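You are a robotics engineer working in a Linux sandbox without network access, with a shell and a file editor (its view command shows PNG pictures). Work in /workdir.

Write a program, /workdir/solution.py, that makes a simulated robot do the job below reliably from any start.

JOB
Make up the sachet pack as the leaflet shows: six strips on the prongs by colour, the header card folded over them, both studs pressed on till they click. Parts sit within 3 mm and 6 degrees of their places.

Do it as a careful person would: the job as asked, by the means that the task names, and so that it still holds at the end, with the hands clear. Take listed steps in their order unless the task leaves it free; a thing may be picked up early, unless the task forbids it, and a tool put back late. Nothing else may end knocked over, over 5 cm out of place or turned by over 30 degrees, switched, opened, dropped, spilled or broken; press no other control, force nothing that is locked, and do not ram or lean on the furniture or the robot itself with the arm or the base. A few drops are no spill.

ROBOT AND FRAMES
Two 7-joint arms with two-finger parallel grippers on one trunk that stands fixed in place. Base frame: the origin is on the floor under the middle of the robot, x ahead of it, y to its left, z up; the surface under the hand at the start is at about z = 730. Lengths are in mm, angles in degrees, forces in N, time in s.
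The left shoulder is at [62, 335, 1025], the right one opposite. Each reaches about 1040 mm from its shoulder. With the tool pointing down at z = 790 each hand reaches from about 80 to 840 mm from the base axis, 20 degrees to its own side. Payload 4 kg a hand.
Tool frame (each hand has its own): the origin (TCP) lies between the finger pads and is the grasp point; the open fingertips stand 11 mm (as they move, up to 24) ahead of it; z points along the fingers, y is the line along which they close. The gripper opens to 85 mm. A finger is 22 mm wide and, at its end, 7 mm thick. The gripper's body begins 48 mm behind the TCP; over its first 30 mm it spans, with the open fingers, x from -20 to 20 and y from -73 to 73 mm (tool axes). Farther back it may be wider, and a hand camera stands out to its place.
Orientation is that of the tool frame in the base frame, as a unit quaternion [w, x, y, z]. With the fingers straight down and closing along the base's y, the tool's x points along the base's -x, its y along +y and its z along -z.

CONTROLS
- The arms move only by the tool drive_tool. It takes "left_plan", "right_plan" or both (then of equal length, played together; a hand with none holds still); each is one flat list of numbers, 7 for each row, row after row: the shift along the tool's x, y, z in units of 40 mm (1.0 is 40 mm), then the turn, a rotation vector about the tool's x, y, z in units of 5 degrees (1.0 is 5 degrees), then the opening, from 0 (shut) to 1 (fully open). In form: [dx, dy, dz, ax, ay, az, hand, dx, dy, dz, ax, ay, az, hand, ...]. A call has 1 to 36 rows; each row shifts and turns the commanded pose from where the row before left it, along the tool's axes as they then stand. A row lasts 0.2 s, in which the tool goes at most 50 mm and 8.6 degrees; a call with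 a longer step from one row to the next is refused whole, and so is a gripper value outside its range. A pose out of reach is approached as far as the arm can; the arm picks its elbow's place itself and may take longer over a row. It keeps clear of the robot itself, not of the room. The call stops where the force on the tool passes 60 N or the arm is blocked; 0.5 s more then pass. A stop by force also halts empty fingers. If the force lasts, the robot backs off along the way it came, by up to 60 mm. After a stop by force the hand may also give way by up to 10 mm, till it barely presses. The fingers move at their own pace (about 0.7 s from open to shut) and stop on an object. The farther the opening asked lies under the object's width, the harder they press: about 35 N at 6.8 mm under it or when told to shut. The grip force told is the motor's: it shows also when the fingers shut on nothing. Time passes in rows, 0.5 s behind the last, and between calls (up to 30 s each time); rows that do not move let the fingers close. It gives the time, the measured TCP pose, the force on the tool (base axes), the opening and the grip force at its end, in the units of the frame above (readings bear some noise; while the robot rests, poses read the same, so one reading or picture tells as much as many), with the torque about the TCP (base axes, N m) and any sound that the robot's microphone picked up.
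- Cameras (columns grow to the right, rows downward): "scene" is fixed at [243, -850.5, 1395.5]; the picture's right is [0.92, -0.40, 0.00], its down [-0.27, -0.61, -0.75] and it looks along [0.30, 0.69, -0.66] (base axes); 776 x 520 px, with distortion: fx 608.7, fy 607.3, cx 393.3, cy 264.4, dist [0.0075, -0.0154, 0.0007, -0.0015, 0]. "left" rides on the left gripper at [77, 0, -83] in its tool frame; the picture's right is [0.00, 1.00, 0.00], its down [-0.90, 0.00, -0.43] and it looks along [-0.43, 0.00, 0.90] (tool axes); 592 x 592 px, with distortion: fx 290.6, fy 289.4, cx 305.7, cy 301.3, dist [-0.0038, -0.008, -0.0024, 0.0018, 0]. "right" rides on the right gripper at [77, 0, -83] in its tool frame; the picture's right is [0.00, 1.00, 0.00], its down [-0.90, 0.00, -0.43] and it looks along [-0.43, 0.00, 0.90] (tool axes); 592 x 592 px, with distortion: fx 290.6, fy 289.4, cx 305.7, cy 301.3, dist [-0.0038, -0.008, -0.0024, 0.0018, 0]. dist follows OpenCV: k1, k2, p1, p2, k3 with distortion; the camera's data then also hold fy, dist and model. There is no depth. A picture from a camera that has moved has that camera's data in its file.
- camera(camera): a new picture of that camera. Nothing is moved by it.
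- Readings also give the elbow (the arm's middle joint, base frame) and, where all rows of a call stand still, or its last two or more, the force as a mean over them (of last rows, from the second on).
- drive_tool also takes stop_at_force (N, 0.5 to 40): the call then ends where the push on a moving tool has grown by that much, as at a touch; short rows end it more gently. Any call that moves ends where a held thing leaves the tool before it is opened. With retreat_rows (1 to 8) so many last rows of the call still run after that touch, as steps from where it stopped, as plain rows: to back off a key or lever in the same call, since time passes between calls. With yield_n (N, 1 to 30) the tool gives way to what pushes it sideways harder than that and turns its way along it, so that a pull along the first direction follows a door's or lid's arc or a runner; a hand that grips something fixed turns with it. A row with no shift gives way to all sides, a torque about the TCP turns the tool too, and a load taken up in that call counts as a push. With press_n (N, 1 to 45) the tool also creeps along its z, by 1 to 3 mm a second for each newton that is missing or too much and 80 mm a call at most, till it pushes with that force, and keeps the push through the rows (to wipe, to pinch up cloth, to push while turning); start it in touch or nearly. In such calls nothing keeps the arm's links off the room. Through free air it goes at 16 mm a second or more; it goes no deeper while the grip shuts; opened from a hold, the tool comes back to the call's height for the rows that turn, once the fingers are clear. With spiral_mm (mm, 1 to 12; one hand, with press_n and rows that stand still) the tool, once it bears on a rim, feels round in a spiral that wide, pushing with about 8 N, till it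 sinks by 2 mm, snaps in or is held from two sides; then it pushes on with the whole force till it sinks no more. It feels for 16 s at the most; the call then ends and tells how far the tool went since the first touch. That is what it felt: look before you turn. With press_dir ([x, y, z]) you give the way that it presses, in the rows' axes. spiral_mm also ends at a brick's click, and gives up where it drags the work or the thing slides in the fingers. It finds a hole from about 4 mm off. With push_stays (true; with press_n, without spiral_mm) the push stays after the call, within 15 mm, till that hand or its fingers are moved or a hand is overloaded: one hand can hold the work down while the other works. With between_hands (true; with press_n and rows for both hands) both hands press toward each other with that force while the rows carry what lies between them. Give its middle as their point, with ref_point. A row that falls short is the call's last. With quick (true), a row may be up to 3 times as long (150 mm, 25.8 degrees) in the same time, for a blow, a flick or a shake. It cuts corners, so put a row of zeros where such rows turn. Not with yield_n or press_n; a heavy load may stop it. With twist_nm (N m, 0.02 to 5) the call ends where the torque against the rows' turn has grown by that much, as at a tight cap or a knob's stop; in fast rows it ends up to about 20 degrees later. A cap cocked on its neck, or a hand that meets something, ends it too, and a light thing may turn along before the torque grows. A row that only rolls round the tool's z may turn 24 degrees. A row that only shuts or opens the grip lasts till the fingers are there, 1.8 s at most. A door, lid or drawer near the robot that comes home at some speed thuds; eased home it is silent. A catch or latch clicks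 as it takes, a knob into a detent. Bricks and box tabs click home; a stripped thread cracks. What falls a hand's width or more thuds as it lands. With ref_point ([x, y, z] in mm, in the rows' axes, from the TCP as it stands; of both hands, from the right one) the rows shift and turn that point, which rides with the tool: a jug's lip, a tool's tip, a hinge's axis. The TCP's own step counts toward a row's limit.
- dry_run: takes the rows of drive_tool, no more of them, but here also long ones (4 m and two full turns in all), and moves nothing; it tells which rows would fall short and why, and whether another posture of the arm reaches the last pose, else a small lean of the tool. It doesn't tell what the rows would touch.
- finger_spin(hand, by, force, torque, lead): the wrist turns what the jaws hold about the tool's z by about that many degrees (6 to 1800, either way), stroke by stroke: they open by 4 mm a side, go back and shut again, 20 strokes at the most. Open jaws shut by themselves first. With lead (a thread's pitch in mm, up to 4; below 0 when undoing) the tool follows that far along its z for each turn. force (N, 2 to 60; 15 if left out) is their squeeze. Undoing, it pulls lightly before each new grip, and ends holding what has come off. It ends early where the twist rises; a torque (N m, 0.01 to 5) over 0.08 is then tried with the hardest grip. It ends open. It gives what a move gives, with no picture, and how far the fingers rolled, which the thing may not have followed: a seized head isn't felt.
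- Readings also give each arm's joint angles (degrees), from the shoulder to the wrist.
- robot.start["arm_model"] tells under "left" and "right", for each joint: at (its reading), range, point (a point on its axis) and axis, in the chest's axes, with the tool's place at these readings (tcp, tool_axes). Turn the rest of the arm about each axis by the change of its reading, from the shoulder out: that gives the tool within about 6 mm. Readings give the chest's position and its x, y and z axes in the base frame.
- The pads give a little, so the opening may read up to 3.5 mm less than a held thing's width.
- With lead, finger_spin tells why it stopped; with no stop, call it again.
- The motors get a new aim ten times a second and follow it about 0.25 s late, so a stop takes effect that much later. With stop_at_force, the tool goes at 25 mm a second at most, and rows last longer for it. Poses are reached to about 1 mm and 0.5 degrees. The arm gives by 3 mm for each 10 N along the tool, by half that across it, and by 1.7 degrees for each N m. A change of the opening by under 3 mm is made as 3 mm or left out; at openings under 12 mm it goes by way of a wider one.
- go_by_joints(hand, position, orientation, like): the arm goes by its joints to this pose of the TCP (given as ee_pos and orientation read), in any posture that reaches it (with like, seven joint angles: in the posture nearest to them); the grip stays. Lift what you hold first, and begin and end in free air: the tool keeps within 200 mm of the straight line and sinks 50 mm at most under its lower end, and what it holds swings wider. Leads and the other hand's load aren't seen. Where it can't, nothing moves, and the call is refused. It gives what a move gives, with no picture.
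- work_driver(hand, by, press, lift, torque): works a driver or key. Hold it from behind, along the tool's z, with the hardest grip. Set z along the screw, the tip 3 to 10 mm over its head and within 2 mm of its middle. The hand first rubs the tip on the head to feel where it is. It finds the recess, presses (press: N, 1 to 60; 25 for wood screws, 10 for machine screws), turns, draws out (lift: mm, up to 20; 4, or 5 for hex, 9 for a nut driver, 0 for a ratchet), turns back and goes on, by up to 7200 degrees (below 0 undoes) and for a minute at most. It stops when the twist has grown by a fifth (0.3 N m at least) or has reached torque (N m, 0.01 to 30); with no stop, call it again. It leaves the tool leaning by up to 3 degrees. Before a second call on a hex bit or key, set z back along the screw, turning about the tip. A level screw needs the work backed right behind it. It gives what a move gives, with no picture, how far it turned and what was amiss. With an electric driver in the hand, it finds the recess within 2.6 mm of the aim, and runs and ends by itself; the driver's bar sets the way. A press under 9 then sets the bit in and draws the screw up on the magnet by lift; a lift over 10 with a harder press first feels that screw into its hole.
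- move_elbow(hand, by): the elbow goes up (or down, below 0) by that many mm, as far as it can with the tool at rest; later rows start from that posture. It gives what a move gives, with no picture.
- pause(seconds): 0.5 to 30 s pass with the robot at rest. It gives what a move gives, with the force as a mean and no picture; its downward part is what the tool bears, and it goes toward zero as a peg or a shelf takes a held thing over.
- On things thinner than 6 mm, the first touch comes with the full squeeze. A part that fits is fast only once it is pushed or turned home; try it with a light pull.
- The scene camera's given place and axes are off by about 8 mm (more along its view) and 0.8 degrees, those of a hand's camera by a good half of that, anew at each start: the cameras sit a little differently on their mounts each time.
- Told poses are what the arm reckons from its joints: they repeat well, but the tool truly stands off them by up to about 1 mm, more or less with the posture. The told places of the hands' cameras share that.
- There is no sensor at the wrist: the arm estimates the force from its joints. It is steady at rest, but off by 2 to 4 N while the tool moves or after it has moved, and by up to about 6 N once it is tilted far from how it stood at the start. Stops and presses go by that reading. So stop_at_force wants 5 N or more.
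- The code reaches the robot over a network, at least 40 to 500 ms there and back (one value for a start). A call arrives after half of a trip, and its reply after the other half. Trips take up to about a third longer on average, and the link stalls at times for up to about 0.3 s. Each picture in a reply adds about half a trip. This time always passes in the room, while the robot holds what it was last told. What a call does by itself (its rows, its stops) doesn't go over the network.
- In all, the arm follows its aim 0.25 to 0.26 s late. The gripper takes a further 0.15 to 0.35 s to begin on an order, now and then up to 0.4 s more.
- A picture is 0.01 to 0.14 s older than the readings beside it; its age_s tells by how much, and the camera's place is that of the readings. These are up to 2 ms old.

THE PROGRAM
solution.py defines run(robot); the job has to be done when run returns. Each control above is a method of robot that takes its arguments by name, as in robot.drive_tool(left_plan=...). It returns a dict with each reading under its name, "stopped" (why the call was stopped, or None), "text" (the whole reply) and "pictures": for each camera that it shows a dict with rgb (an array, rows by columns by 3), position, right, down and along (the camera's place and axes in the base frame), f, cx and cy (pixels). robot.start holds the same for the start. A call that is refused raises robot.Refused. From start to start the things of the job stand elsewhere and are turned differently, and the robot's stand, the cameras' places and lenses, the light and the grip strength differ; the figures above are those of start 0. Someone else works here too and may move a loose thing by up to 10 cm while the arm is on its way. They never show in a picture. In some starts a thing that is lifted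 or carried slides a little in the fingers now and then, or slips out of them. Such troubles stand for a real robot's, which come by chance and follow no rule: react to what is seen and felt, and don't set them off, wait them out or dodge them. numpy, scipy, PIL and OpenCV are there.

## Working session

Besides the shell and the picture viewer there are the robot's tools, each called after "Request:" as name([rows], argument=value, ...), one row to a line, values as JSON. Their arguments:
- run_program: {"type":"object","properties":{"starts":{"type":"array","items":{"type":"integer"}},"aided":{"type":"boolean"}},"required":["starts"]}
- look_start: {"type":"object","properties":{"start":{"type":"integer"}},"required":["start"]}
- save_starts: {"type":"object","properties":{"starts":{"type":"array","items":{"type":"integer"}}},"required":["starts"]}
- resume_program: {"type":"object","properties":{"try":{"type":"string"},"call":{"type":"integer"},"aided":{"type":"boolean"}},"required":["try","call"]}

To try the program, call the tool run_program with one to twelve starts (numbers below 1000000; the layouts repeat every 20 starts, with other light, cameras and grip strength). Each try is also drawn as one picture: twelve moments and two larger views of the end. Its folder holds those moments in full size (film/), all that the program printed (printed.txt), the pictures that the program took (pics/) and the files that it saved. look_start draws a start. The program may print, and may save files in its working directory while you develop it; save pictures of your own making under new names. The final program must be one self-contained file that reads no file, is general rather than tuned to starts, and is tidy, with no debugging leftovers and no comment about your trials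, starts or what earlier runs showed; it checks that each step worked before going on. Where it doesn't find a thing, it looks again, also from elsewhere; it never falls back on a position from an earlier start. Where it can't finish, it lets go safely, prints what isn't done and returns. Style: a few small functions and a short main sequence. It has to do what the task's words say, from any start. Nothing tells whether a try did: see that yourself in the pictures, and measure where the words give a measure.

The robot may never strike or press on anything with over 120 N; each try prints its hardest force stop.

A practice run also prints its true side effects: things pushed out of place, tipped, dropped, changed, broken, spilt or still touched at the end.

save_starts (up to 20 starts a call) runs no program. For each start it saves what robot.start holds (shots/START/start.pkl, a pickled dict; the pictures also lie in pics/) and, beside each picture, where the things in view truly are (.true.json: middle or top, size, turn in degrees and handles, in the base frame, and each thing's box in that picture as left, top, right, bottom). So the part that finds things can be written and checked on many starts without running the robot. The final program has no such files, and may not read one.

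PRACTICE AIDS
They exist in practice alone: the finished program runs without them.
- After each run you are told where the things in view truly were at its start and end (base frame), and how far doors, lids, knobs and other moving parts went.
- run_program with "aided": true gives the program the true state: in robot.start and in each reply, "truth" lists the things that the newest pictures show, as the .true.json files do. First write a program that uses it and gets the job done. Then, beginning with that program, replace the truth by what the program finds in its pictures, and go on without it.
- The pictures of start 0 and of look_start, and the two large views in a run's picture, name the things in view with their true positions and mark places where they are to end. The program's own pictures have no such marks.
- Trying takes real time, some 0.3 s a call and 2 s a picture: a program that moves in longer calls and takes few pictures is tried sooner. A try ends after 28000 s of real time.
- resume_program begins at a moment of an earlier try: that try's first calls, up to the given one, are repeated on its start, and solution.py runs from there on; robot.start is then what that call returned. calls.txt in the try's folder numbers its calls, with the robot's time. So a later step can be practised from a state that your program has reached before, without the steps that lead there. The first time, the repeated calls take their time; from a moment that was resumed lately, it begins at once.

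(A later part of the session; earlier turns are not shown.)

```bash
cd /workdir && cat dev/mk.sh dev/brief.sh dev/tail.py && sed -n 1,420p dev/act.py
```

```text
cd /workdir; cat dev/see.py dev/act.py dev/tail.py > solution.py; cp solution.py dev/sol.py; python -c "import solution"
N=${N:-14}
for d in "$@"; do echo "== $d"; grep -E "INJECTED|RETRY|NOT DONE|GAVE|EXC|Error|drag|tail|stray|final|left the tool|strip \[.*None" runs/$d/log.txt | sed -e 's/INJECTED: the held thing left the tool/INJ/' -e 's/  */ /g' -e 's/; the commanded pose[^[]*/ /' -e 's/(right hand)//' -e 's/\.[0-9]*\([] ,]\)/\1/g' -e "s/RETRY the/-/" -e "s/\['heard: thud'\]//" | grep -v "part slipped" | uniq -f1 | cut -c1-110 | head -$N | paste -sd'|' ; done


# ---- dev only
import pickle, traceback, random
np.set_printoptions(precision=2, suppress=True, linewidth=200)
INJECT = dict(strip=0.0, stud=0.0)
_log = []
class _Proxy:
    def __init__(s, robot):
        s.r, s.start, s.Refused, s.calls = robot, robot.start, robot.Refused, []
        s.fuse, s.holding, s.rng = None, False, random.Random()
    def inject(s, kw):
        plan = np.reshape(kw['right_plan'], (-1, 7)).copy()
        if s.fuse is None or len(kw) > 1 or not plan[:, :6].any():
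            return kw, False
        if s.fuse >= len(plan):
            s.fuse -= len(plan); return kw, False
        k, s.fuse = s.fuse, None
        plan = plan[:k + 3]; plan[k:, 6] = (s.width + 1.3) / 85
        return dict(right_plan=[float(v) for v in plan.ravel()]), True
    def __getattr__(s, name):
        def call(**kw):
            dropped = False
            if 'right_plan' in kw: kw, dropped = s.inject(kw)
            try:
                out = getattr(s.r, name)(**kw)
            except Exception as e:
                s.calls.append(dict(name=name, kw=kw, text='EXC %r' % e)); LOG('EXC', name, e); raise
            if dropped: out['stopped'] = 'INJECTED: the held thing left the tool'
            s.calls.append(dict({k: v for k, v in out.items() if k != 'pictures'}, name=name, kw=kw))
            if 'right_plan' in kw:
                w = out['right_opening']
                holding = w > 10 and w > kw['right_plan'][-1] * 85 + 1.8 and not dropped
                if holding and not s.holding:
                    kind = 'strip' if w > 25 else 'stud'
                    s.width = w
                    s.fuse = s.rng.randrange(2, 22 if kind == 'strip' else 14) if s.rng.random() < INJECT[kind] else None
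                if not holding: s.fuse = None
                s.holding = holding
            extra = [x for x in out['text'].split('\n') if x.startswith('heard')]
            if extra or out['stopped']: LOG('   *', extra, out['stopped'], out.get('right_ee_pos'))
            return out
        return call
def LOG(*a):
    _log.append('%d ' % (len(_P.calls) if _P else 0) + ' '.join(('%.2f' % x) if isinstance(x, float) else str(x) for x in a))
_P = None
_run = run
def run(robot):
    global _P
    _P = _Proxy(robot); _log.clear()
    try:
        _run(_P)
    except Exception:
        LOG(traceback.format_exc()); print(traceback.format_exc()[-600:])
    open('log.txt', 'w').write('\n'.join(_log) + '\n')
    pickle.dump(_P.calls, open('calls.pkl', 'wb'))
    print('retries', sum('RETRY' in l for l in _log), 'injected', sum('INJECTED' in l for l in _log))


def dark_spot(view, frame):
    """The pixel in the middle of the dark spot near the frame's origin."""
    points, colours = view.patch(frame, 28, 28, 0.25)
    weight = np.maximum(0.8 * np.median(colours.mean(2)) - colours.mean(2), 0) + 1e-9
    return view.pixels((points * weight[..., None]).sum((0, 1)) / weight.sum())


def tint(colours):
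    """Green and blue against red, which shadows hardly change."""
    return np.log(colours[..., 1:] / colours[..., :1])


def filling(view, strip, half_width=9):
    return np.median(view.patch(join(strip, pose(-28)), 12, half_width, 1)[1], axis=(0, 1))


def colour_of(view, strip, half_width=9):
    red, green, blue = filling(view, strip, half_width)
    return 'chilli' if red > 1.7 * green else 'turmeric' if green > 1.8 * blue else 'pepper'


# ---------------------------------------------------------------- the robot

FLIP = np.diag([-1.0, 1.0, -1.0])
LEFT, RIGHT = 1, -1
CAMERA_X = 77
TRIES = 15


class Trouble(Exception):
    """A step that could not be done."""


class Miss(Trouble):
    """A step that went wrong and may be tried again."""


def expect(condition, otherwise):
    if not condition:
        raise Miss(otherwise)


class Hand:
    """One arm. With the fingers down and closing along y, its frame is parallel to the base's."""

    def __init__(self, job, side):
        self.job, self.side, self.aim = job, side, 85

    def read(self, name):
        return self.job.reading[f'{self.side}_{name}']

    def now(self):
        w, x, y, z = self.read('orientation')
        return np.r_[self.read('ee_pos'), angles_of(Rotation.from_quat([x, y, z, w]).as_matrix() @ FLIP)]

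    def play(self, rows, **options):
        for first in range(0, len(rows), 36):
            plan = [float(value) for row in rows[first:first + 36] for value in (*row, self.aim / 85)]
            self.job.reading = self.job.robot.drive_tool(**{f'{self.side}_plan': plan}, **options)
            if 'left the tool' in (self.job.reading['stopped'] or ''):
                self.aim = min(self.read('opening') + 5, 85)
                raise Miss('the part slipped out of the fingers')
            if self.job.reading['stopped']:
                break

    def rows(self, way, step):
        """Rows that lead through the poses, turning the wrist the way round that it has room for."""
        way, rows = np.array([self.now(), *way]), []
        way[:, 3] = (way[:, 3] + 305) % 360 - 305
        for start, end in zip(way, way[1:]):
            count = max(np.linalg.norm((end - start)[:3]) / step, np.linalg.norm((end - start)[3:]) / 7.5)
            stops = np.linspace(start, end, int(count) + 2)
            for move in map(within, stops, stops[1:]):
                twist = Rotation.from_matrix(turn(move[3:])).as_rotvec(degrees=True)
                rows.append([*FLIP @ move[:3] / 40, *FLIP @ twist / 5])
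        return rows

    def feel(self, *way, step=5, force=8):
        """Goes through the poses until it touches something; tells how far from the last it ended."""
        self.play(self.rows(way, step), stop_at_force=force)
        return np.linalg.norm((self.now() - way[-1])[:3])

    def go(self, *way, step=40, opening=None):
        self.aim = self.aim if opening is None else opening
        for _ in range(3):
            self.play(self.rows(way, step))
            if self.job.reading['stopped']:
                break
            if np.linalg.norm((self.now() - way[-1])[:3]) < 3:
                return
            way = way[-1:]
        raise Miss(f'the {self.side} arm did not get through')

    def settle(self, goal):
        """Goes to the goal slowly, and makes up for what is missing."""
        for _ in range(3):
            if apart(self.now(), goal) > 0.7 or abs(self.now() - goal)[2] > 4:
                self.go(goal, step=6)

    def travel(self, goal, height, opening=None):
        """Goes up to the height, across, and down to the goal."""
        start = self.now()
        if start[2] < height - 5:
            self.go(pose(*start[:2], height, *start[3:]), step=20)
        over = pose(*goal[:2], max(height, goal[2]), *goal[3:])
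        self.go(over, goal, step=25 if self.holds() else 40, opening=opening)

    def grip(self, opening):
        self.aim = opening
        self.play([[0] * 6])

    def holds(self, width=None):
        """Whether the fingers are stopped by something, of about that width if one is given."""
        opening = self.read('opening')
        return opening > self.aim + 1.6 and opening > 8 and abs(opening - (width or opening)) < 2

    def land(self, goal, gap=1):
        """Comes down toward the goal and ends just clear of what it may meet; tells how far short that is."""
        short = self.feel(goal, step=8)
        if self.job.reading['stopped']:
            self.go(self.now() + pose(z=gap), step=2)
        return short

    def press(self, force, *way, toward=(0, 0, -1), **options):
        """Presses in that direction, sliding through the poses meanwhile."""
        toward = FLIP @ turn(self.now()[3:]).T @ toward
        self.play(self.rows(way, 3) + [[0] * 6] * 3, press_n=force, press_dir=list(toward / np.linalg.norm(toward)),
                  **options)


class Job:
    """The robot's latest reading and what it has found out."""

    def __init__(self, robot):
        self.robot, self.reading = robot, robot.start
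        self.left, self.right = Hand(self, 'left'), Hand(self, 'right')
        self.mount, self.card, self.wood = pose(), None, None
        self.hung, self.folded, self.fastened = {LEFT: 0, RIGHT: 0}, False, []
        self.loose_studs, self.false_strips = [], []

    def look(self):
        return View(self.robot.camera(camera='right')['pictures']['right'], self.mount)

    def place(self, *local, **angles):
        """A pose given in the card's frame."""
        return join(self.card, pose(*local, **angles))

    def views(self, lookouts, opening=None):
        for lookout in lookouts:
            self.right.travel(self.place(*lookout), CARD_Z + CLEAR, opening)
            yield self.look()


# ---------------------------------------------------------------- the card

CARD_Z = 755                      # the card's face, 25 mm over the table; heights below count from it
TABLE, BOARD, RAIL, STACK_Z, COVER_Z = -25, -15, -3, 12, 14.5
CLEAR = 85                        # a hand at this height passes over everything on the board
PRONG_X, PRONG_Y = 4, 26
RAILS = PRONG_Y, 125, 193, 261
HOLES = pose(46.9, -26), pose(46.9, 26)
COLOURS = 'pepper', 'turmeric', 'chilli'
LEFT_REST, RIGHT_REST = pose(400, 330, 1050), pose(430, -250, 1050)
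RIGHT_POSTURE = [-30, 25, -65, 90, 22, 82, 143]
OVER_CARD = 20, 0, 85


def obstacles(job):
    """What stands on the table, as boxes: middle x and y, half sizes and top."""
    board, cradle, block = (-71, 0, 180, 450, BOARD), (-2, 0, 21, 54, 0), (25, 0, 20, 11, 0)
    boxes = [board, cradle, block, (0, 0, 19, 46, COVER_Z) if job.folded else (43, 0, 25, 45, 0)]
    for side, count in job.hung.items():
        wall, prong = (-2, side * 50, 17, 3, 3), (PRONG_X, side * PRONG_Y, 2, 2, 22)
        boxes += [(-100, side * y, 90, 10, RAIL) for y in RAILS] + [wall] + [prong] * (not job.folded)
        boxes += [(-76, side * PRONG_Y, 88, 15, 4 * count)] * (count > 0)
    return np.array(boxes + [(-76, 0, 96, 46, STACK_Z)] * (sum(job.hung.values()) == 6))


def ground(job, frame, points=((0, 0, 0),)):
    """The height of the highest thing under each of the frame's points."""
    boxes, points = obstacles(job), at(within(job.card, frame), points)[:, None, :2]
    return np.where((abs(points - boxes[:, :2]) < boxes[:, 2:4]).all(2), boxes[:, 4], TABLE).max(1)


def unwind(job):
    """Takes the right arm up and into its usual posture."""
    job.right.travel(RIGHT_REST, CARD_Z + CLEAR)
    with suppress(job.robot.Refused):
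        job.reading = job.robot.go_by_joints(hand='right', position=list(RIGHT_REST[:3]), orientation=[0, 0, 1, 0],
                                             like=RIGHT_POSTURE)


def card_holes(view, near, size, yaws=(0,)):
    """The open card's pose and the pixels of its two holes, or None."""
    for guess in search(view, OPEN_CARD, near, size, yaws, cell=2)[:3]:
        card = fit(view, OPEN_CARD, guess, pose(5, 5, 8, 3))
        if match(view, OPEN_CARD, card) > 0.7:
            return card, np.array([dark_spot(view, join(card, hole)) for hole in HOLES])
    return None


def find_card(job):
    for shift in pose(), pose(-60, 130), pose(-60, -200), pose(60, 0, 40):
        job.right.go(RIGHT_REST + shift)
        view = job.look()
        found = card_holes(view, pose(480, RIGHT_REST[1] + shift[1], CARD_Z), (220, 350), range(-32, 33, 4))
        if found:
            job.card = pose(*found[0][:2], CARD_Z, found[0][3])
            job.wood = np.median(tint(view.patch(job.place(-60, 0, BOARD), 30, 30, 3)[1]), axis=(0, 1))
            return
    raise Trouble('the card was not found')


def solve_card(job, sightings, mount_play):
    """Sets the card's pose and the camera's mount from sightings of the holes; gives the worst miss in pixels."""
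    def unpack(change):
        return job.card + pose(*change[:2], 0, change[2]), job.mount * (mount_play == 0) + change[3:] * mount_play

    def misses(change):
        card, mount = unpack(change)
        holes = at(card, np.array(HOLES)[:, :3])
        return np.r_[np.ravel([view.pixels(holes, mount) - pixels for view, pixels in sightings]), 0.3 * change[3:]]

    answer = least_squares(misses, np.zeros(9))
    job.card, job.mount = unpack(answer.x)
    return abs(answer.fun[:-6]).max()


def calibrate(job):
    """Looks at the card from several sides to learn where it is and how the camera sits on the hand."""
    lookouts = [(20, 0, 165), (20, 0, 75, 40), (20, 0, 75, -40), (20, 0, 75, -110), (70, 50, 75), (70, -50, 75),
                (0, 0, 55)]
    for _ in range(2):
        sightings = []
        for view in job.views(lookouts):
            found = card_holes(view, job.card, (30, 30))
            if found:
                sightings.append((view, found[1]))
                miss = solve_card(job, sightings, pose(5, 5, 8, 0.6, 0.6, 0.6))
        LOG('calibrate', len(sightings), miss, job.mount, job.card)
        if len(sightings) >= 6 and miss < 1.5:
            return
        find_card(job)
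    raise Trouble('the card could not be measured')


def follow_card(job, view):
    """Measures the open card again, as it has some play in its cradle."""
    before = job.card
    miss = solve_card(job, [(view, np.array([dark_spot(view, join(job.card, hole)) for hole in HOLES]))], pose())
    if miss > 1.5 or match(view, OPEN_CARD, job.card) < 0.4:
        job.card = before
    LOG('follow', miss, match(view, OPEN_CARD, job.card), job.card)


# ---------------------------------------------------------------- the strips

STRIP_PLAY = pose(5, 5, 8, 4, 6, 4)
STRIP_WIDTH = 30.5
CARRY = 152                       # a strip that hangs from a hand at this height is clear of the board
STRIP_LOOKOUTS = [(-60, 0, 290), *[(-40, side * y, 190) for y in (170, 60, 270) for side in (LEFT, RIGHT)],
                  (-160, 0, 230)]
MIDDLE = 13                       # a strip this near the middle lies in the gap between the stacks
LANES = np.array([-295, -227, -159, -86, 86, 159, 227, 295])      # the bare board between the rails
FINGERTIPS = [(x, side * y, -23) for x in range(-12, 13, 3) for y in range(13, 30, 2) for side in (LEFT, RIGHT)]


def next_place(job, side):
    """Where the next strip on that prong has to lie."""
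    return job.place(PRONG_X, side * PRONG_Y, 2.3 + 4 * job.hung[side])


def is_head(job, view, strip, colour):
    """Whether a strip of that colour ends here in its white tab, with no further sachet ahead."""
    tab = view.colours(at(strip, [[(x, y, 0) for x in (-5, 0, 2, 5)] for y in (-6, 6)]))
    ahead = join(strip, pose(40))
    return (colour_of(view, strip) == colour and np.quantile(tint(tab)[..., 1], 0.2) > job.wood[1] + 0.15
            and np.quantile(tab[..., 2], 0.2) > 1.4 * filling(view, strip)[2]
            and (colour_of(view, ahead) != colour or match(view, SACHET, ahead) < 0.25))


def fit_strip(view, guess, play=STRIP_PLAY):
    """The strip's pose near the guess, level or leaning to any side."""
    strip, middle = fit(view, STRIP, guess, play), at(guess, (-15, 0, 0))
    for lean in (guess[4], -25), (guess[4], 25), (-15, guess[5]), (15, guess[5]):
        if match(view, STRIP, strip) < 0.8:
            leaning = fit(view, STRIP, join(pose(*middle, guess[3], *lean), pose(15)), play, (5, 3, 1.5, 1))
            if match(view, STRIP, leaning) > match(view, STRIP, strip) + 0.1:
                strip = leaning
    return strip


def strips_in(job, view, near, size, yaws, colour):
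    """The poses of the strips of that colour, each with its origin in its hole, the clearest first."""
    level = pose(*near[:2], np.clip(near[2], CARD_Z + BOARD, CARD_Z + 14), near[3])
    guesses = [near] + search(view, STRIP_SIGNS, level, size, yaws)
    fits = [fit_strip(view, guess) for guess in guesses if is_head(job, view, guess, colour)]
    strips = []
    for strip in sorted(fits, key=lambda strip: -match(view, STRIP, strip)):
        if (match(view, STRIP, strip) > 0.55 and is_head(job, view, strip, colour)
                and all(apart(strip, other) > 20 for other in strips)):
            strips.append(strip)
    return strips


def settled(job, view, strip):
    """The strip's pose refined with its height known, if it lies flat on what is under it."""
    height = CARD_Z + 2 + ground(job, strip, [(x, y, 0) for x in (-40, -15) for y in (-10, 0, 10)]).max()
    eye, middle = view.picture['position'], at(strip, (-20, 0, 0))
    middle += (middle - eye) * (height - middle[2]) / (middle[2] - eye[2])
    flat = fit(view, STRIP, join(pose(*middle, strip[3]), pose(20)), pose(3, 3, 0, 3))
    nearly_flat = abs(strip[2] - height - 1) < 3.5 and max(abs(strip[4:])) < 3
    return flat if nearly_flat or match(view, STRIP, flat) > match(view, STRIP, strip) + 0.04 else strip


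def find_stray(job, views, colour, known):
    """The middle of one more strip of that colour, or None. It is told by its seals, which also show on edge."""
    middles = [middle for view in views
               for middle in search(view, SEALS, job.place(-70), (100, 330), range(-40, 41, 5), cell=2, least=0.7)
               if all(colour_of(view, join(middle, pose(x)), 1) == colour for x in (8, 48))
               and all(abs(within(strip, middle)[1]) > 16 for strip in known)]
    sightings = [sum(apart(middle, other) < 15 for other in middles) for middle in middles]
    return middles[np.argmax(sightings)] if max(sightings, default=0) > 1 else None


def tip_over(job, middle, opening=24, ahead=0):
    """Pinches a strip that stands on edge, that far ahead of its middle, and lays it down beside the pack."""
    hand, side = job.right, LEFT if within(job.card, middle)[1] > MIDDLE else RIGHT
    hand.travel(join(middle, pose(ahead, 0, 55)), CARD_Z + CLEAR, opening)
    hand.land(join(middle, pose(ahead, 0, 26)), gap=3)
    hand.grip(0)
    LOG('stray', within(job.card, middle), within(job.card, hand.now())[2], hand.read('opening'))
    expect(hand.read('opening') > 1.5, 'the fingers did not get the strip')
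    goal = join(job.place(ahead - 105, 78 * side, 2, roll=-45 * side), pose(z=27))
    hand.travel(goal + pose(z=25), CARD_Z + CARRY)
    hand.feel(goal)
    hand.grip(hand.read('opening') + 16)
    hand.go(join(hand.now(), pose(z=40)), step=10)


def find_strip(job, colour, side):
    """The loose strip of that colour that lies best for the prong on that side."""
    hung, strips, views = [next_place(job, -side)] * (job.hung[-side] > job.hung[side]), [], []
    for view in job.views(STRIP_LOOKOUTS):
        views.append(view)
        for strip in strips_in(job, view, job.place(-70, 0, -4), (190, 430), range(0, 360, 5), colour):
            if all(apart(strip, other) > 15 for other in hung + strips + job.false_strips):
                strips.append(strip)
        if len(hung + strips) >= 2:
            break
    else:
        stray, job.false_strips = find_stray(job, views, colour, hung + strips), []
        if stray is not None:
            tip_over(job, stray)
            raise Miss(f'a {colour} strip does not lie flat')
    expect(strips, f'a {colour} strip was not found')
    return min(strips, key=lambda strip: abs(within(job.card, strip)[1] - 130 * side))


def strip_grip(job, strip):
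    """The grip on the strip's first sachet that gets the most of both edges between the fingertips, or None."""
    best, most = None, 2
    for x, lean in product((-34, -28, -38, -22, -16), (1, 0.5, 0)):
        grip = join(np.r_[at(strip, (x, 0, 0)), strip[3], strip[4:] * lean], pose(z=16))
        grip[2] += max(0, *(CARD_Z + 1 + ground(job, grip, FINGERTIPS) - at(grip, FINGERTIPS)[:, 2]))
        depth = 23 + at(within(grip, strip), [(x, 15, 2), (x, -15, 2)])[:, 2].min()
        if depth > most:
            best, most = grip, depth + 1 if depth < 5 else np.inf
    return best


def approach_strip(job, strip, colour):
    """Brings the open fingers round the strip's first sachet. Gives the strip's pose and whether they got there."""
    hand = job.right
    hand.travel(join(pose(*strip[:4]), pose(-10, 0, 86)), CARD_Z + CLEAR, opening=42)
    for lift, size in (18, 25), (0, 8):
        view = job.look()
        found = [other for other in strips_in(job, view, strip, (size, size), range(-20, 21, 5), colour)
                 if abs(within(strip, other)[1]) < 22]
        job.false_strips = [] if found else job.false_strips + [strip]
        expect(found, 'the strip is no longer where it was')
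        strip = settled(job, view, found[0])
        grip = strip_grip(job, strip)
        LOG('strip', within(job.card, strip), match(view, STRIP, strip), None if grip is None else within(strip, grip))
        if grip is None or hand.land(join(grip, pose(z=lift))) > 3.5:
            return strip, False
    return strip, True


def way_out(strip):
    """The poses through which a hemmed-in strip can slide to a freer place, all in the card's frame."""
    x, y, _, yaw = strip[:4]
    if abs(y) > 40:
        lane, yaw = LANES[abs(LANES - y).argmin()], yaw - np.clip(yaw, -15, 15)
        return [pose(x, lane, 0, yaw), pose(48 if abs(x - 48) > 8 else 70, lane, 0, yaw)]
    if abs(y) < MIDDLE:
        return [pose(-68, y, 0, yaw)] * int(x > -58)
    caught_on_prong = np.hypot(x - PRONG_X, abs(y) - PRONG_Y) < 7
    return [] if caught_on_prong else [join(pose(x, y, 0, yaw), pose(-25))]


def drag_strip(job, strip, way):
    """Slides the strip through these poses with a fingertip on its second sachet."""
    hand, start = job.right, join(pose(*strip[:2], CARD_Z, strip[3]), pose(-68))
    hand.travel(start + pose(z=60), CARD_Z + 60)
    hand.grip(0)
    hand.feel(start + pose(z=BOARD + 24), step=4, force=5)
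    height = hand.now()[2] - CARD_Z
    LOG('drag', within(job.card, strip), height, way[-1])
    hand.press(7, *[join(job.place(*spot), pose(-68, 0, height)) for spot in way])


def pull_out(job, strip):
    """Takes a strip where it sticks out behind the stacks, and lays it beside the pack."""
    hand, (x, y, _, yaw) = job.right, strip[:4]
    held, spot = pose(z=-22, yaw=180), job.place(-195, 84 if y > 0 else -84, BOARD + 2, 180)
    grip = job.place(-212, y - (212 + x) * np.tan(np.radians(np.clip(yaw, -30, 30))), BOARD + 24, yaw)
    hand.travel(grip + pose(z=35), CARD_Z + CLEAR, opening=60)
```

```bash
cd /workdir && sed -n 420,880p dev/act.py
```

```text
    hand.travel(grip + pose(z=35), CARD_Z + CLEAR, opening=60)
    hand.land(grip)
    hand.grip(27)
    LOG('tail', within(job.card, hand.now())[2], hand.read('opening'))
    expect(hand.holds(), 'the fingers did not get the strip')
    carry_strip(job, held, spot)
    lower_strip(job, held, spot)


def free_strip(job, strip):
    """Brings a strip that the fingers cannot get round to where they can."""
    local = within(job.card, strip)
    in_gap, way = abs(local[1]) < MIDDLE, way_out(local)
    if in_gap and abs(local[5]) > 12:
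        tip_over(job, join(pose(*strip[:2], CARD_Z, strip[3]), pose(-88)), 36, 30)
    else:
        if way:
            drag_strip(job, strip, way)
        if in_gap:
            pull_out(job, way[-1] if way else local)
    if in_gap:
        check_stacks(job)


def pick_strip(job, strip, colour):
    """Takes the strip by the edges of its first sachet. Gives its pose in the hand and the camera's bias."""
    hand = job.right
    strip, round_it = approach_strip(job, strip, colour)
    if round_it:
        hand.grip(32)
        hand.grip(27)
        view = job.look()
        seen = fit(view, STRIP, strip, STRIP_PLAY)
        LOG('gripped', hand.read('opening'), match(view, STRIP, seen))
        if hand.holds(STRIP_WIDTH) and match(view, STRIP, seen) > 0.5:
            strip = settled(job, view, seen)
            LOG('held', within(hand.now(), strip), within(seen, strip))
            return within(hand.now(), strip), within(seen, strip)
        hand.grip(38)
    free_strip(job, strip)
    raise Miss('the fingers did not get the strip')


def held_strip(job, held, bias):
    """The strip's pose in the hand as it is seen now, for it may have slid."""
    view, hand = job.look(), job.right.now()
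    guesses = [join(hand, held)] + search(view, STRIP_SIGNS, join(hand, held), (15, 5), (-5, 0, 5))[:2]
    fits = [fit_strip(view, guess, pose(4, 1, 4, 3, 8, 3)) for guess in guesses]
    seen = max(fits, key=lambda seen: match(view, STRIP, seen) + 0.1 * (seen is fits[0]))
    LOG('  in hand', within(hand, join(seen, bias)), match(view, STRIP, seen))
    return within(hand, join(seen, bias)) if match(view, STRIP, seen) > 0.62 else held


def carry_strip(job, held, spot):
    """Lifts the strip clear and lays its free end down toward the spot."""
    hand, lifted = job.right, job.right.now()
    lifted[2] = CARD_Z + CARRY
    down = [join(join(spot, pose(x, 0, z)), inverse(held)) for x, z in ((-72, 113), (-33, 82), (-12, 50), (0, 30))]
    for way, step in ([lifted], 25), ([np.r_[down[0][:2], lifted[2], down[0][3:]]], 25), (down, 15):
        hand.go(*way, step=step)
        expect(hand.holds(), 'the strip slipped out of the fingers')


def lower_strip(job, held, spot):
    """Lowers the strip straight onto the spot till the fingertips are just over it, and lets go."""
    hand, goal = job.right, join(spot, inverse(held))
    hand.settle(goal + pose(z=27))
    goal[2] = max(goal[2] + 1.5, spot[2] + 21.5)
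    hand.feel(goal, step=4, force=6)
    hand.grip(38)


def look_at_prongs(job):
    view = next(job.views([OVER_CARD], opening=85))
    follow_card(job, view)
    return view


def on_prong(view, spot, colour, askew):
    strip = fit(view, STRIP, spot, pose(3, 3, 0, 3), (5, 3, 1.5, 1))
    off = within(spot, strip)
    LOG('on prong', off, match(view, STRIP, strip), colour_of(view, strip))
    return (match(view, STRIP, strip) > 0.6 and colour_of(view, strip) == colour
            and np.linalg.norm(off[:2]) < 2.4 and abs(off[3]) < askew)


def hang_strip(job):
    """Hangs the next strip on the prong that has fewer."""
    side = min(job.hung, key=job.hung.get)
    colour = COLOURS[job.hung[side]]
    strip = find_strip(job, colour, side)
    if apart(strip, next_place(job, side)) > 8 or not on_prong(look_at_prongs(job), next_place(job, side), colour, 7):
        held, bias = pick_strip(job, strip, colour)
        carry_strip(job, held, next_place(job, side))
        lower_strip(job, held_strip(job, held, bias), next_place(job, side))
        expect(on_prong(look_at_prongs(job), next_place(job, side), colour, 7), 'the strip is not on its prong')
    job.hung[side] += 1


def straighten(job):
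    """Shuts the fingers on the edges of each stack, which brings its strips into line."""
    hand, first = job.right, -38 if job.folded else -12
    for side in filter(job.hung.get, job.hung):
        way = [job.place(x, side * 33, z) for x, z in ((first, 50), (first, 24), (-38, 23))]
        hand.travel(way[0], CARD_Z + 60, opening=60)
        expect(hand.feel(*way[1:]) < 3, 'the fingers did not get round the strips')
        hand.go(job.place(-38, side * PRONG_Y, 22), step=3, opening=42)
        hand.grip(27)
        LOG('comb', hand.read('opening'), hand.read('force'))
        in_line = hand.holds(STRIP_WIDTH)
        hand.grip(hand.read('opening') + 10)
        expect(in_line, 'the strips did not come into line')


def check_stacks(job):
    """Lines up the stacks. A top strip that then does not lie right counts as loose again."""
    try:
        straighten(job)
    finally:
        view = look_at_prongs(job)
        for side in filter(job.hung.get, job.hung):
            job.hung[side] -= not on_prong(view, next_place(job, side) - pose(z=4), COLOURS[job.hung[side] - 1], 3)


def hang_pair(job, colour):
    """Fills both prongs up to the strips of that colour."""
    count = COLOURS.index(colour) + 1
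    while min(job.hung.values()) < count:
        insist(hang_strip, job)
    check_stacks(job)
    expect(min(job.hung.values()) == count, 'a strip is not in its place')


# ---------------------------------------------------------------- the fold

LAG = 1.2                         # a finger that slides the flap gets this far ahead of it
DOWN_AND_IN = 0, -0.3, -1         # pressing so, the leaning finger doesn't tip the card over its edge


def by_point(job, point, roll, *places):
    """Poses of a rolled hand that bring one point of its fingers to these places on the card."""
    return [join(job.place(*place, roll=roll), pose(*np.negative(point))) for place in places]


def swing(radius, y, z, angles):
    """Places on an arc round the card's first crease."""
    return [(18 + radius * np.cos(angle), y, z + radius * np.sin(angle)) for angle in np.radians(angles)]


def raise_flap(job):
    """The open left hand's lower finger goes under the flap from the side and stands it up."""
    hand, finger = job.left, ((-11, 42.5, -11), -50)
    hand.go(*by_point(job, *finger, (20, 250, 195), (52, 90, 45)), opening=85)
    hand.go(*by_point(job, *finger, (52, 60, 12)), step=15)
    expect(hand.feel(*by_point(job, *finger, (52, 50, -4), (52, 38, -7)), step=6, force=10) < 3,
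           'the finger did not get under the flap')
    hand.go(*by_point(job, *finger, *swing(34, 38, -6.5, range(10, 101, 10))), step=7)
    hand.go(*by_point(job, *finger, (60, 38, 29), (70, 60, 35)), step=7)
    hand.go(*by_point(job, *finger, (70, 80, 75)), opening=0)


def lay_flap(job):
    """The shut left hand sweeps the flap over the prongs and keeps it down."""
    hand, finger = job.left, ((-11, 7, -24), -50)
    hand.go(*by_point(job, *finger, (58, 50, 31)))
    hand.go(*by_point(job, *finger, (56, 36, 29)), step=10)
    hand.go(*by_point(job, *finger, *swing(50, 36, -10, range(50, 91, 10)),
                      *swing(26, 36, COVER_Z, range(100, 181, 10))), step=4)
    hand.press(7, toward=DOWN_AND_IN, push_stays=True)


def measure_pack(job):
    """Measures the folded card anew. Gives how far the flap lies ahead of its place over the card's back."""
    view = next(job.views([(10, -PRONG_Y, CLEAR)], opening=42))
    cover = fit(view, COVER, job.place(0, 0, COVER_Z), pose(3, 3, 0, 2), (5, 3, 1.5, 1))
    expect(match(view, COVER, cover) > 0.6, 'the flap is not down')
    cover, back = within(job.card, cover), within(job.card, fit(view, CARD_BACK, job.card, pose(3), (2, 1, 1)))
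    job.card = job.place(back[0], cover[1], 0, cover[3])
    LOG('cover', cover[0] - back[0], cover, back[0])
    LOG('card', job.card)
    return cover[0] - back[0]


def fold(job):
    """Folds the card while the right hand holds it down; the left hand stays on the flap."""
    above, touch = by_point(job, (11, -7, -24), 30, (-23, PRONG_Y, 45), (-23, PRONG_Y, 16))
    job.right.travel(above, CARD_Z + CLEAR, opening=0)
    job.right.go(touch, step=10)
    job.right.press(12, push_stays=True)
    raise_flap(job)
    lay_flap(job)
    job.folded = True
    job.right.go(job.right.now() + pose(-5, -5, 25), step=8)
    shift = turn(job.card[3:]) @ [LAG - measure_pack(job), 0, 0]
    job.left.press(8, job.left.now() + pose(*shift), toward=DOWN_AND_IN, push_stays=True)
    measure_pack(job)


def nudge_flap(job, by):
    """Slides the pinned flap within the play of its holes."""
    hand, touch = job.right, job.place(0, 0, COVER_Z + 25)
    hand.travel(touch + pose(z=20), CARD_Z + 60, opening=0)
    hand.feel(touch, step=4)
    hand.press(7, push_stays=True)
    hand.press(7, join(hand.now(), pose(by)))
    hand.go(hand.now() + pose(z=12), step=4)


def leave_flap(job):
    start = job.left.now()
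    job.left.go(start + pose(0, 5, 10), step=4)
    job.left.go(start + pose(-20, 85, 90), LEFT_REST)


# ---------------------------------------------------------------- the studs

STUD_WIDTH = 14.5
STUD_FACE = 10.5                  # the height of a stud's shoulder, which is what the camera sees as its rim
STUD_GRIP = 17
STUD_SEAT = 25.5
TIPPING = -90, 65                 # set down at this yaw and pitch, a stud tips onto its next side
RIGHT_LOOKOUTS = (55, -110, 145), (55, -30, 190), (-80, -150, 220), (55, -220, 145)
STUD_LOOKOUTS = (55, 0, 190), (55, 130, 145), *RIGHT_LOOKOUTS, (-80, 150, 220), (55, 240, 145)


def seat(job, side):
    return job.place(PRONG_X, side * PRONG_Y, STUD_SEAT)


def round_spots(job, view, near, size):
    """Round spots of a stud's size that are greyer than the board and not green."""
    points, colours = view.patch(near, *size, 1)
    green, blue = cv2.split(cv2.GaussianBlur(tint(colours), (0, 0), 1) - job.wood)
    grey = cv2.morphologyEx(np.uint8((blue > 0.14) & (green < 0.27)), cv2.MORPH_OPEN,
                            cv2.getStructuringElement(cv2.MORPH_ELLIPSE, (11, 11)))
    _, labels, stats, _ = cv2.connectedComponentsWithStats(grey)
    depth = cv2.distanceTransform(grey, cv2.DIST_L2, 5)
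    for label in np.flatnonzero((130 < stats[:, 4]) & (stats[:, 4] < 400)):
        middle = np.unravel_index((depth * (labels == label)).argmax(), depth.shape)
        if stats[label, 4] < 6 * depth[middle] ** 2 and all(abs(np.subtract(middle, size)) < np.subtract(size, 7)):
            yield pose(*points[middle], job.card[3])


def studs_in(job, view, near, size):
    """The loose studs in view, each at the height of what it stands on; heights like near's are tried first."""
    studs, face = [], CARD_Z + STUD_FACE
    for level in sorted((COVER_Z, STACK_Z, 0, RAIL, BOARD, TABLE), key=lambda level: abs(face + level - near[2])):
        for spot in round_spots(job, view, pose(*near[:2], face + level, near[3]), size):
            new = all(np.linalg.norm(view.pixels(spot[:3]) - view.pixels(other[:3])) > 8 for other in studs)
            if new and ground(job, spot) == level and view.clear_of_fingers(spot[:3]):
                studs.append(fit(view, STUD, spot, pose(3, 3)))
                LOG('  stud', within(job.card, studs[-1])[:3])
    return [stud for stud in studs if (job.folded or ground(job, stud) < 0)
            and all(apart(stud, seat(job, side)) > 8 for side in job.fastened)]


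def stud_at(job, view, stud):
    green, blue = cv2.split(tint(view.patch(stud, 4, 4, 1)[1]) - job.wood)
    LOG('  stud at', float(np.quantile(green, 0.75)), float(np.quantile(blue, 0.25)))
    return np.quantile(blue, 0.25) > 0.08 and np.quantile(green, 0.75) < 0.25


def find_studs(job, lookouts, count, wanted=lambda job, stud: True):
    """Looks from one place after another till it has seen that many loose studs of the wanted kind."""
    job.loose_studs, spots = [], []
    for view in job.views(lookouts, opening=85):
        for stud in studs_in(job, view, job.place(-57, 0, STUD_SEAT), (192, 430)):
            may_be_glare = ground(job, stud) == STACK_Z and all(apart(stud, spot) > 4 for spot in spots)
            spots.append(stud)
            if not may_be_glare and all(apart(stud, other) > 10 for other in job.loose_studs):
                job.loose_studs.append(stud)
        studs = [stud for stud in job.loose_studs if wanted(job, stud)]
        if len(studs) >= count:
            break
    return studs


def finger_room(job, stud, yaw):
    """How far the fingers stay from everything else when they come down on the stud at that yaw."""
    fingers = [(x, y, 0) for x in (-11, 0, 11) for y in (-24, -14, 14, 24)]
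    points = at(within(job.card, pose(*stud[:3], job.card[3] + yaw)), fingers)[:, None, :2]
    others = [other for other in job.loose_studs + [seat(job, LEFT), seat(job, RIGHT)] if apart(other, stud) > 8]
    boxes = np.array([*obstacles(job), *[(*within(job.card, other)[:2], 8, 8, other[2] - CARD_Z) for other in others]])
    boxes = boxes[boxes[:, 4] > ground(job, stud) + 1]
    return (abs(points - boxes[:, :2]) - boxes[:, 2:4]).max(2).min()


def is_upright(view, stud):
    """Whether the stud, seen from straight above, shows its round top rather than its square side or its hole."""
    top = view.patch(stud, 4, 4, 1)[1].mean(2)
    LOG('  upright', match(view, STUD, stud), float(top.min() / np.median(top)))
    return match(view, STUD, stud) > 0.8 and top.min() > 0.55 * np.median(top)


def pick_stud(job, stud):
    """Takes the stud by its sides. Gives its pose in the hand."""
    hand, (x, y) = job.right, within(job.card, stud)[:2]
    view = next(job.views([(min(x + CAMERA_X, 135), y, 75)], opening=28))
    found = studs_in(job, view, stud, (35, 35))
    expect(found, 'the stud is no longer where it was')
    stud = min(found, key=lambda other: apart(other, stud))
    upright = is_upright(view, stud)
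    yaws = 0 if upright else TIPPING[0], 0, -20, 20, -45, 45, -70, -90, -110
    stud[3] = job.card[3] + max(yaws, key=lambda yaw: min(finger_room(job, stud, yaw), 3))
    hand.travel(stud + pose(z=STUD_GRIP + 18), CARD_Z + 75)
    expect(stud_at(job, job.look(), stud), 'the stud is no longer where it was')
    expect(hand.feel(stud + pose(z=STUD_GRIP)) < 2.5, 'something is in the way of the fingers')
    hand.grip(0)
    expect(hand.holds(), 'the fingers did not get the stud')
    if not upright:
        by_its_ends = hand.read('opening') < STUD_WIDTH - 1.2
        put_stud_aside(job, *(0, 0) if by_its_ends else TIPPING)
        raise Miss('a stud does not stand upright')
    return within(hand.now(), stud) * [1, 0, 1, 0, 0, 0]


def free_spot(job):
    """A place for a stud on the board, to the right of the card."""
    return max((job.place(60, y, BOARD) for y in (-110, -150, -190)),
               key=lambda spot: min([40] + [apart(spot, stud) for stud in job.loose_studs]))


def put_stud_aside(job, yaw=0, pitch=0):
    middle = join(free_spot(job), pose(0, 0, 10 if pitch else 5, yaw, pitch))
    goal = join(middle, pose(z=STUD_GRIP + 4.5))
    job.right.travel(goal + pose(z=13), CARD_Z + 67)
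    job.right.feel(goal, step=3, force=6)
    job.right.grip(24)


def press_stud(job, held, side):
    """Presses the held stud on the prong till it clicks."""
    hand = job.right
    hand.travel(join(seat(job, side) + pose(z=24), inverse(held)), CARD_Z + 67)
    expect(hand.holds(STUD_WIDTH), 'the stud slipped out of the fingers')
    view = job.look()
    seen = fit(view, HELD_STUD, join(hand.now(), held), pose(3, 1))
    shift, held = within(hand.now(), seen) - held, within(hand.now(), seen)
    LOG('held stud', held, shift, match(view, HELD_STUD, seen))
    expect(match(view, HELD_STUD, seen) > 0.6 and abs(shift[0] + 0.5) < 1.7, 'the stud has shifted in the fingers')
    hand.settle(join(seat(job, side) + pose(z=10), inverse(held)))
    hand.feel(join(seat(job, side) + pose(z=2), inverse(held)), step=2)
    for search_width in {}, {'spiral_mm': 4}:
        if 'snap' not in job.reading['text']:
            hand.press(20, **search_width)
    LOG('pressed', within(seat(job, side), join(hand.now(), held)))
    expect('snap' in job.reading['text'], 'the stud did not click')
    job.fastened.append(side)
    hand.grip(26)


def fasten(job, stud, side):
    held = pick_stud(job, stud)
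    try:
        press_stud(job, held, side)
    finally:
        if job.right.holds():
            put_stud_aside(job)


def in_reach(job, stud):
    """Whether the right hand can get at the stud while the left one is on the flap."""
    return within(job.card, stud)[1] < -10


def arrange_studs(job):
    """Sees to it that no stud is in the left finger's way and that one is in reach."""
    for _ in range(3):
        studs = find_studs(job, STUD_LOOKOUTS, 2)
        expect(studs, 'no stud was found')
        in_the_way = [stud for stud in studs if all(abs(within(job.card, stud)[:2] - (63, 45)) < (23, 28))]
        if not in_the_way and any(in_reach(job, stud) for stud in studs):
            return
        pick_stud(job, (in_the_way or studs)[0])
        put_stud_aside(job)
    raise Miss('the studs could not be moved out of the way')


def first_stud(job):
    for stud in find_studs(job, RIGHT_LOOKOUTS, 1, in_reach)[:1]:
        fasten(job, stud, RIGHT)


def close_card(job):
    """Folds the card and pins the flap with the first stud before it can spring back."""
    insist(arrange_studs, job)
    try:
        fold(job)
        insist(first_stud, job)
    finally:
        leave_flap(job)
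        job.folded = bool(job.fastened)
    expect(job.fastened, 'no stud was in reach')


def second_stud(job):
    measure_pack(job)
    studs = find_studs(job, STUD_LOOKOUTS, 1)
    expect(studs, 'the second stud was not found')
    fasten(job, studs[0], LEFT)


def check_pack(job):
    """Sees that the flap lies right over the card's back and that both studs are on."""
    for _ in range(5):
        lead = measure_pack(job)
        LOG('final', lead)
        if abs(lead - 0.2) < 0.7:
            break
        nudge_flap(job, 0.2 - lead - 0.5 * np.sign(lead))
    expect(abs(measure_pack(job)) < 3, 'the flap is not in its place')
    view = job.look()
    expect(all(stud_at(job, view, seat(job, side)) for side in (LEFT, RIGHT)), 'a stud is not on its prong')


# ---------------------------------------------------------------- the job

def let_go(job):
    """Sets down what the right hand may hold, and takes that hand away."""
    hand = job.right
    for _ in range(3):
        with suppress(Miss, job.robot.Refused):
            if hand.holds():
                hand.feel(pose(*hand.now()[:2], CARD_Z + BOARD + 25, hand.now()[3]))
                hand.grip(hand.read('opening') + 10)
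            return unwind(job)


def insist(step, job, *details):
    """Does a step, and starts it afresh when it goes wrong."""
    for _ in range(TRIES):
        try:
            return step(job, *details)
        except Miss as miss:
            reason = miss
            LOG('RETRY', miss)
            let_go(job)
    raise Trouble(reason)


def get_ready(job):
    job.left.go(LEFT_REST)
    unwind(job)
    find_card(job)
    calibrate(job)


def run(robot):
    job = Job(robot)
    steps = [('finding the card', get_ready), *[(f'the {colour} strips', hang_pair, colour) for colour in COLOURS],
             ('the fold with the first stud', close_card), ('the second stud', second_stud),
             ('lining up the strips', straighten), ('the last check', check_pack)]
    try:
        while steps:
            _, step, *details = steps[0]
            insist(step, job, *details)
            del steps[0]
    except (Trouble, robot.Refused) as trouble:
        LOG('NOT DONE', trouble)
        print(f'Stopped, as {trouble}. Not done:', ', '.join(step[0] for step in steps))
    let_go(job)
```

```bash
cd /workdir && sh dev/mk.sh && cp dev/act.py dev/act_v6.py && grep -n "INJECT =" solution.py && ls runs | tail -5
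```

```text
1066:INJECT = dict(strip=0.0, stud=0.0)
035_start2
036_start4
037_start6
038_start2
039_start3
```

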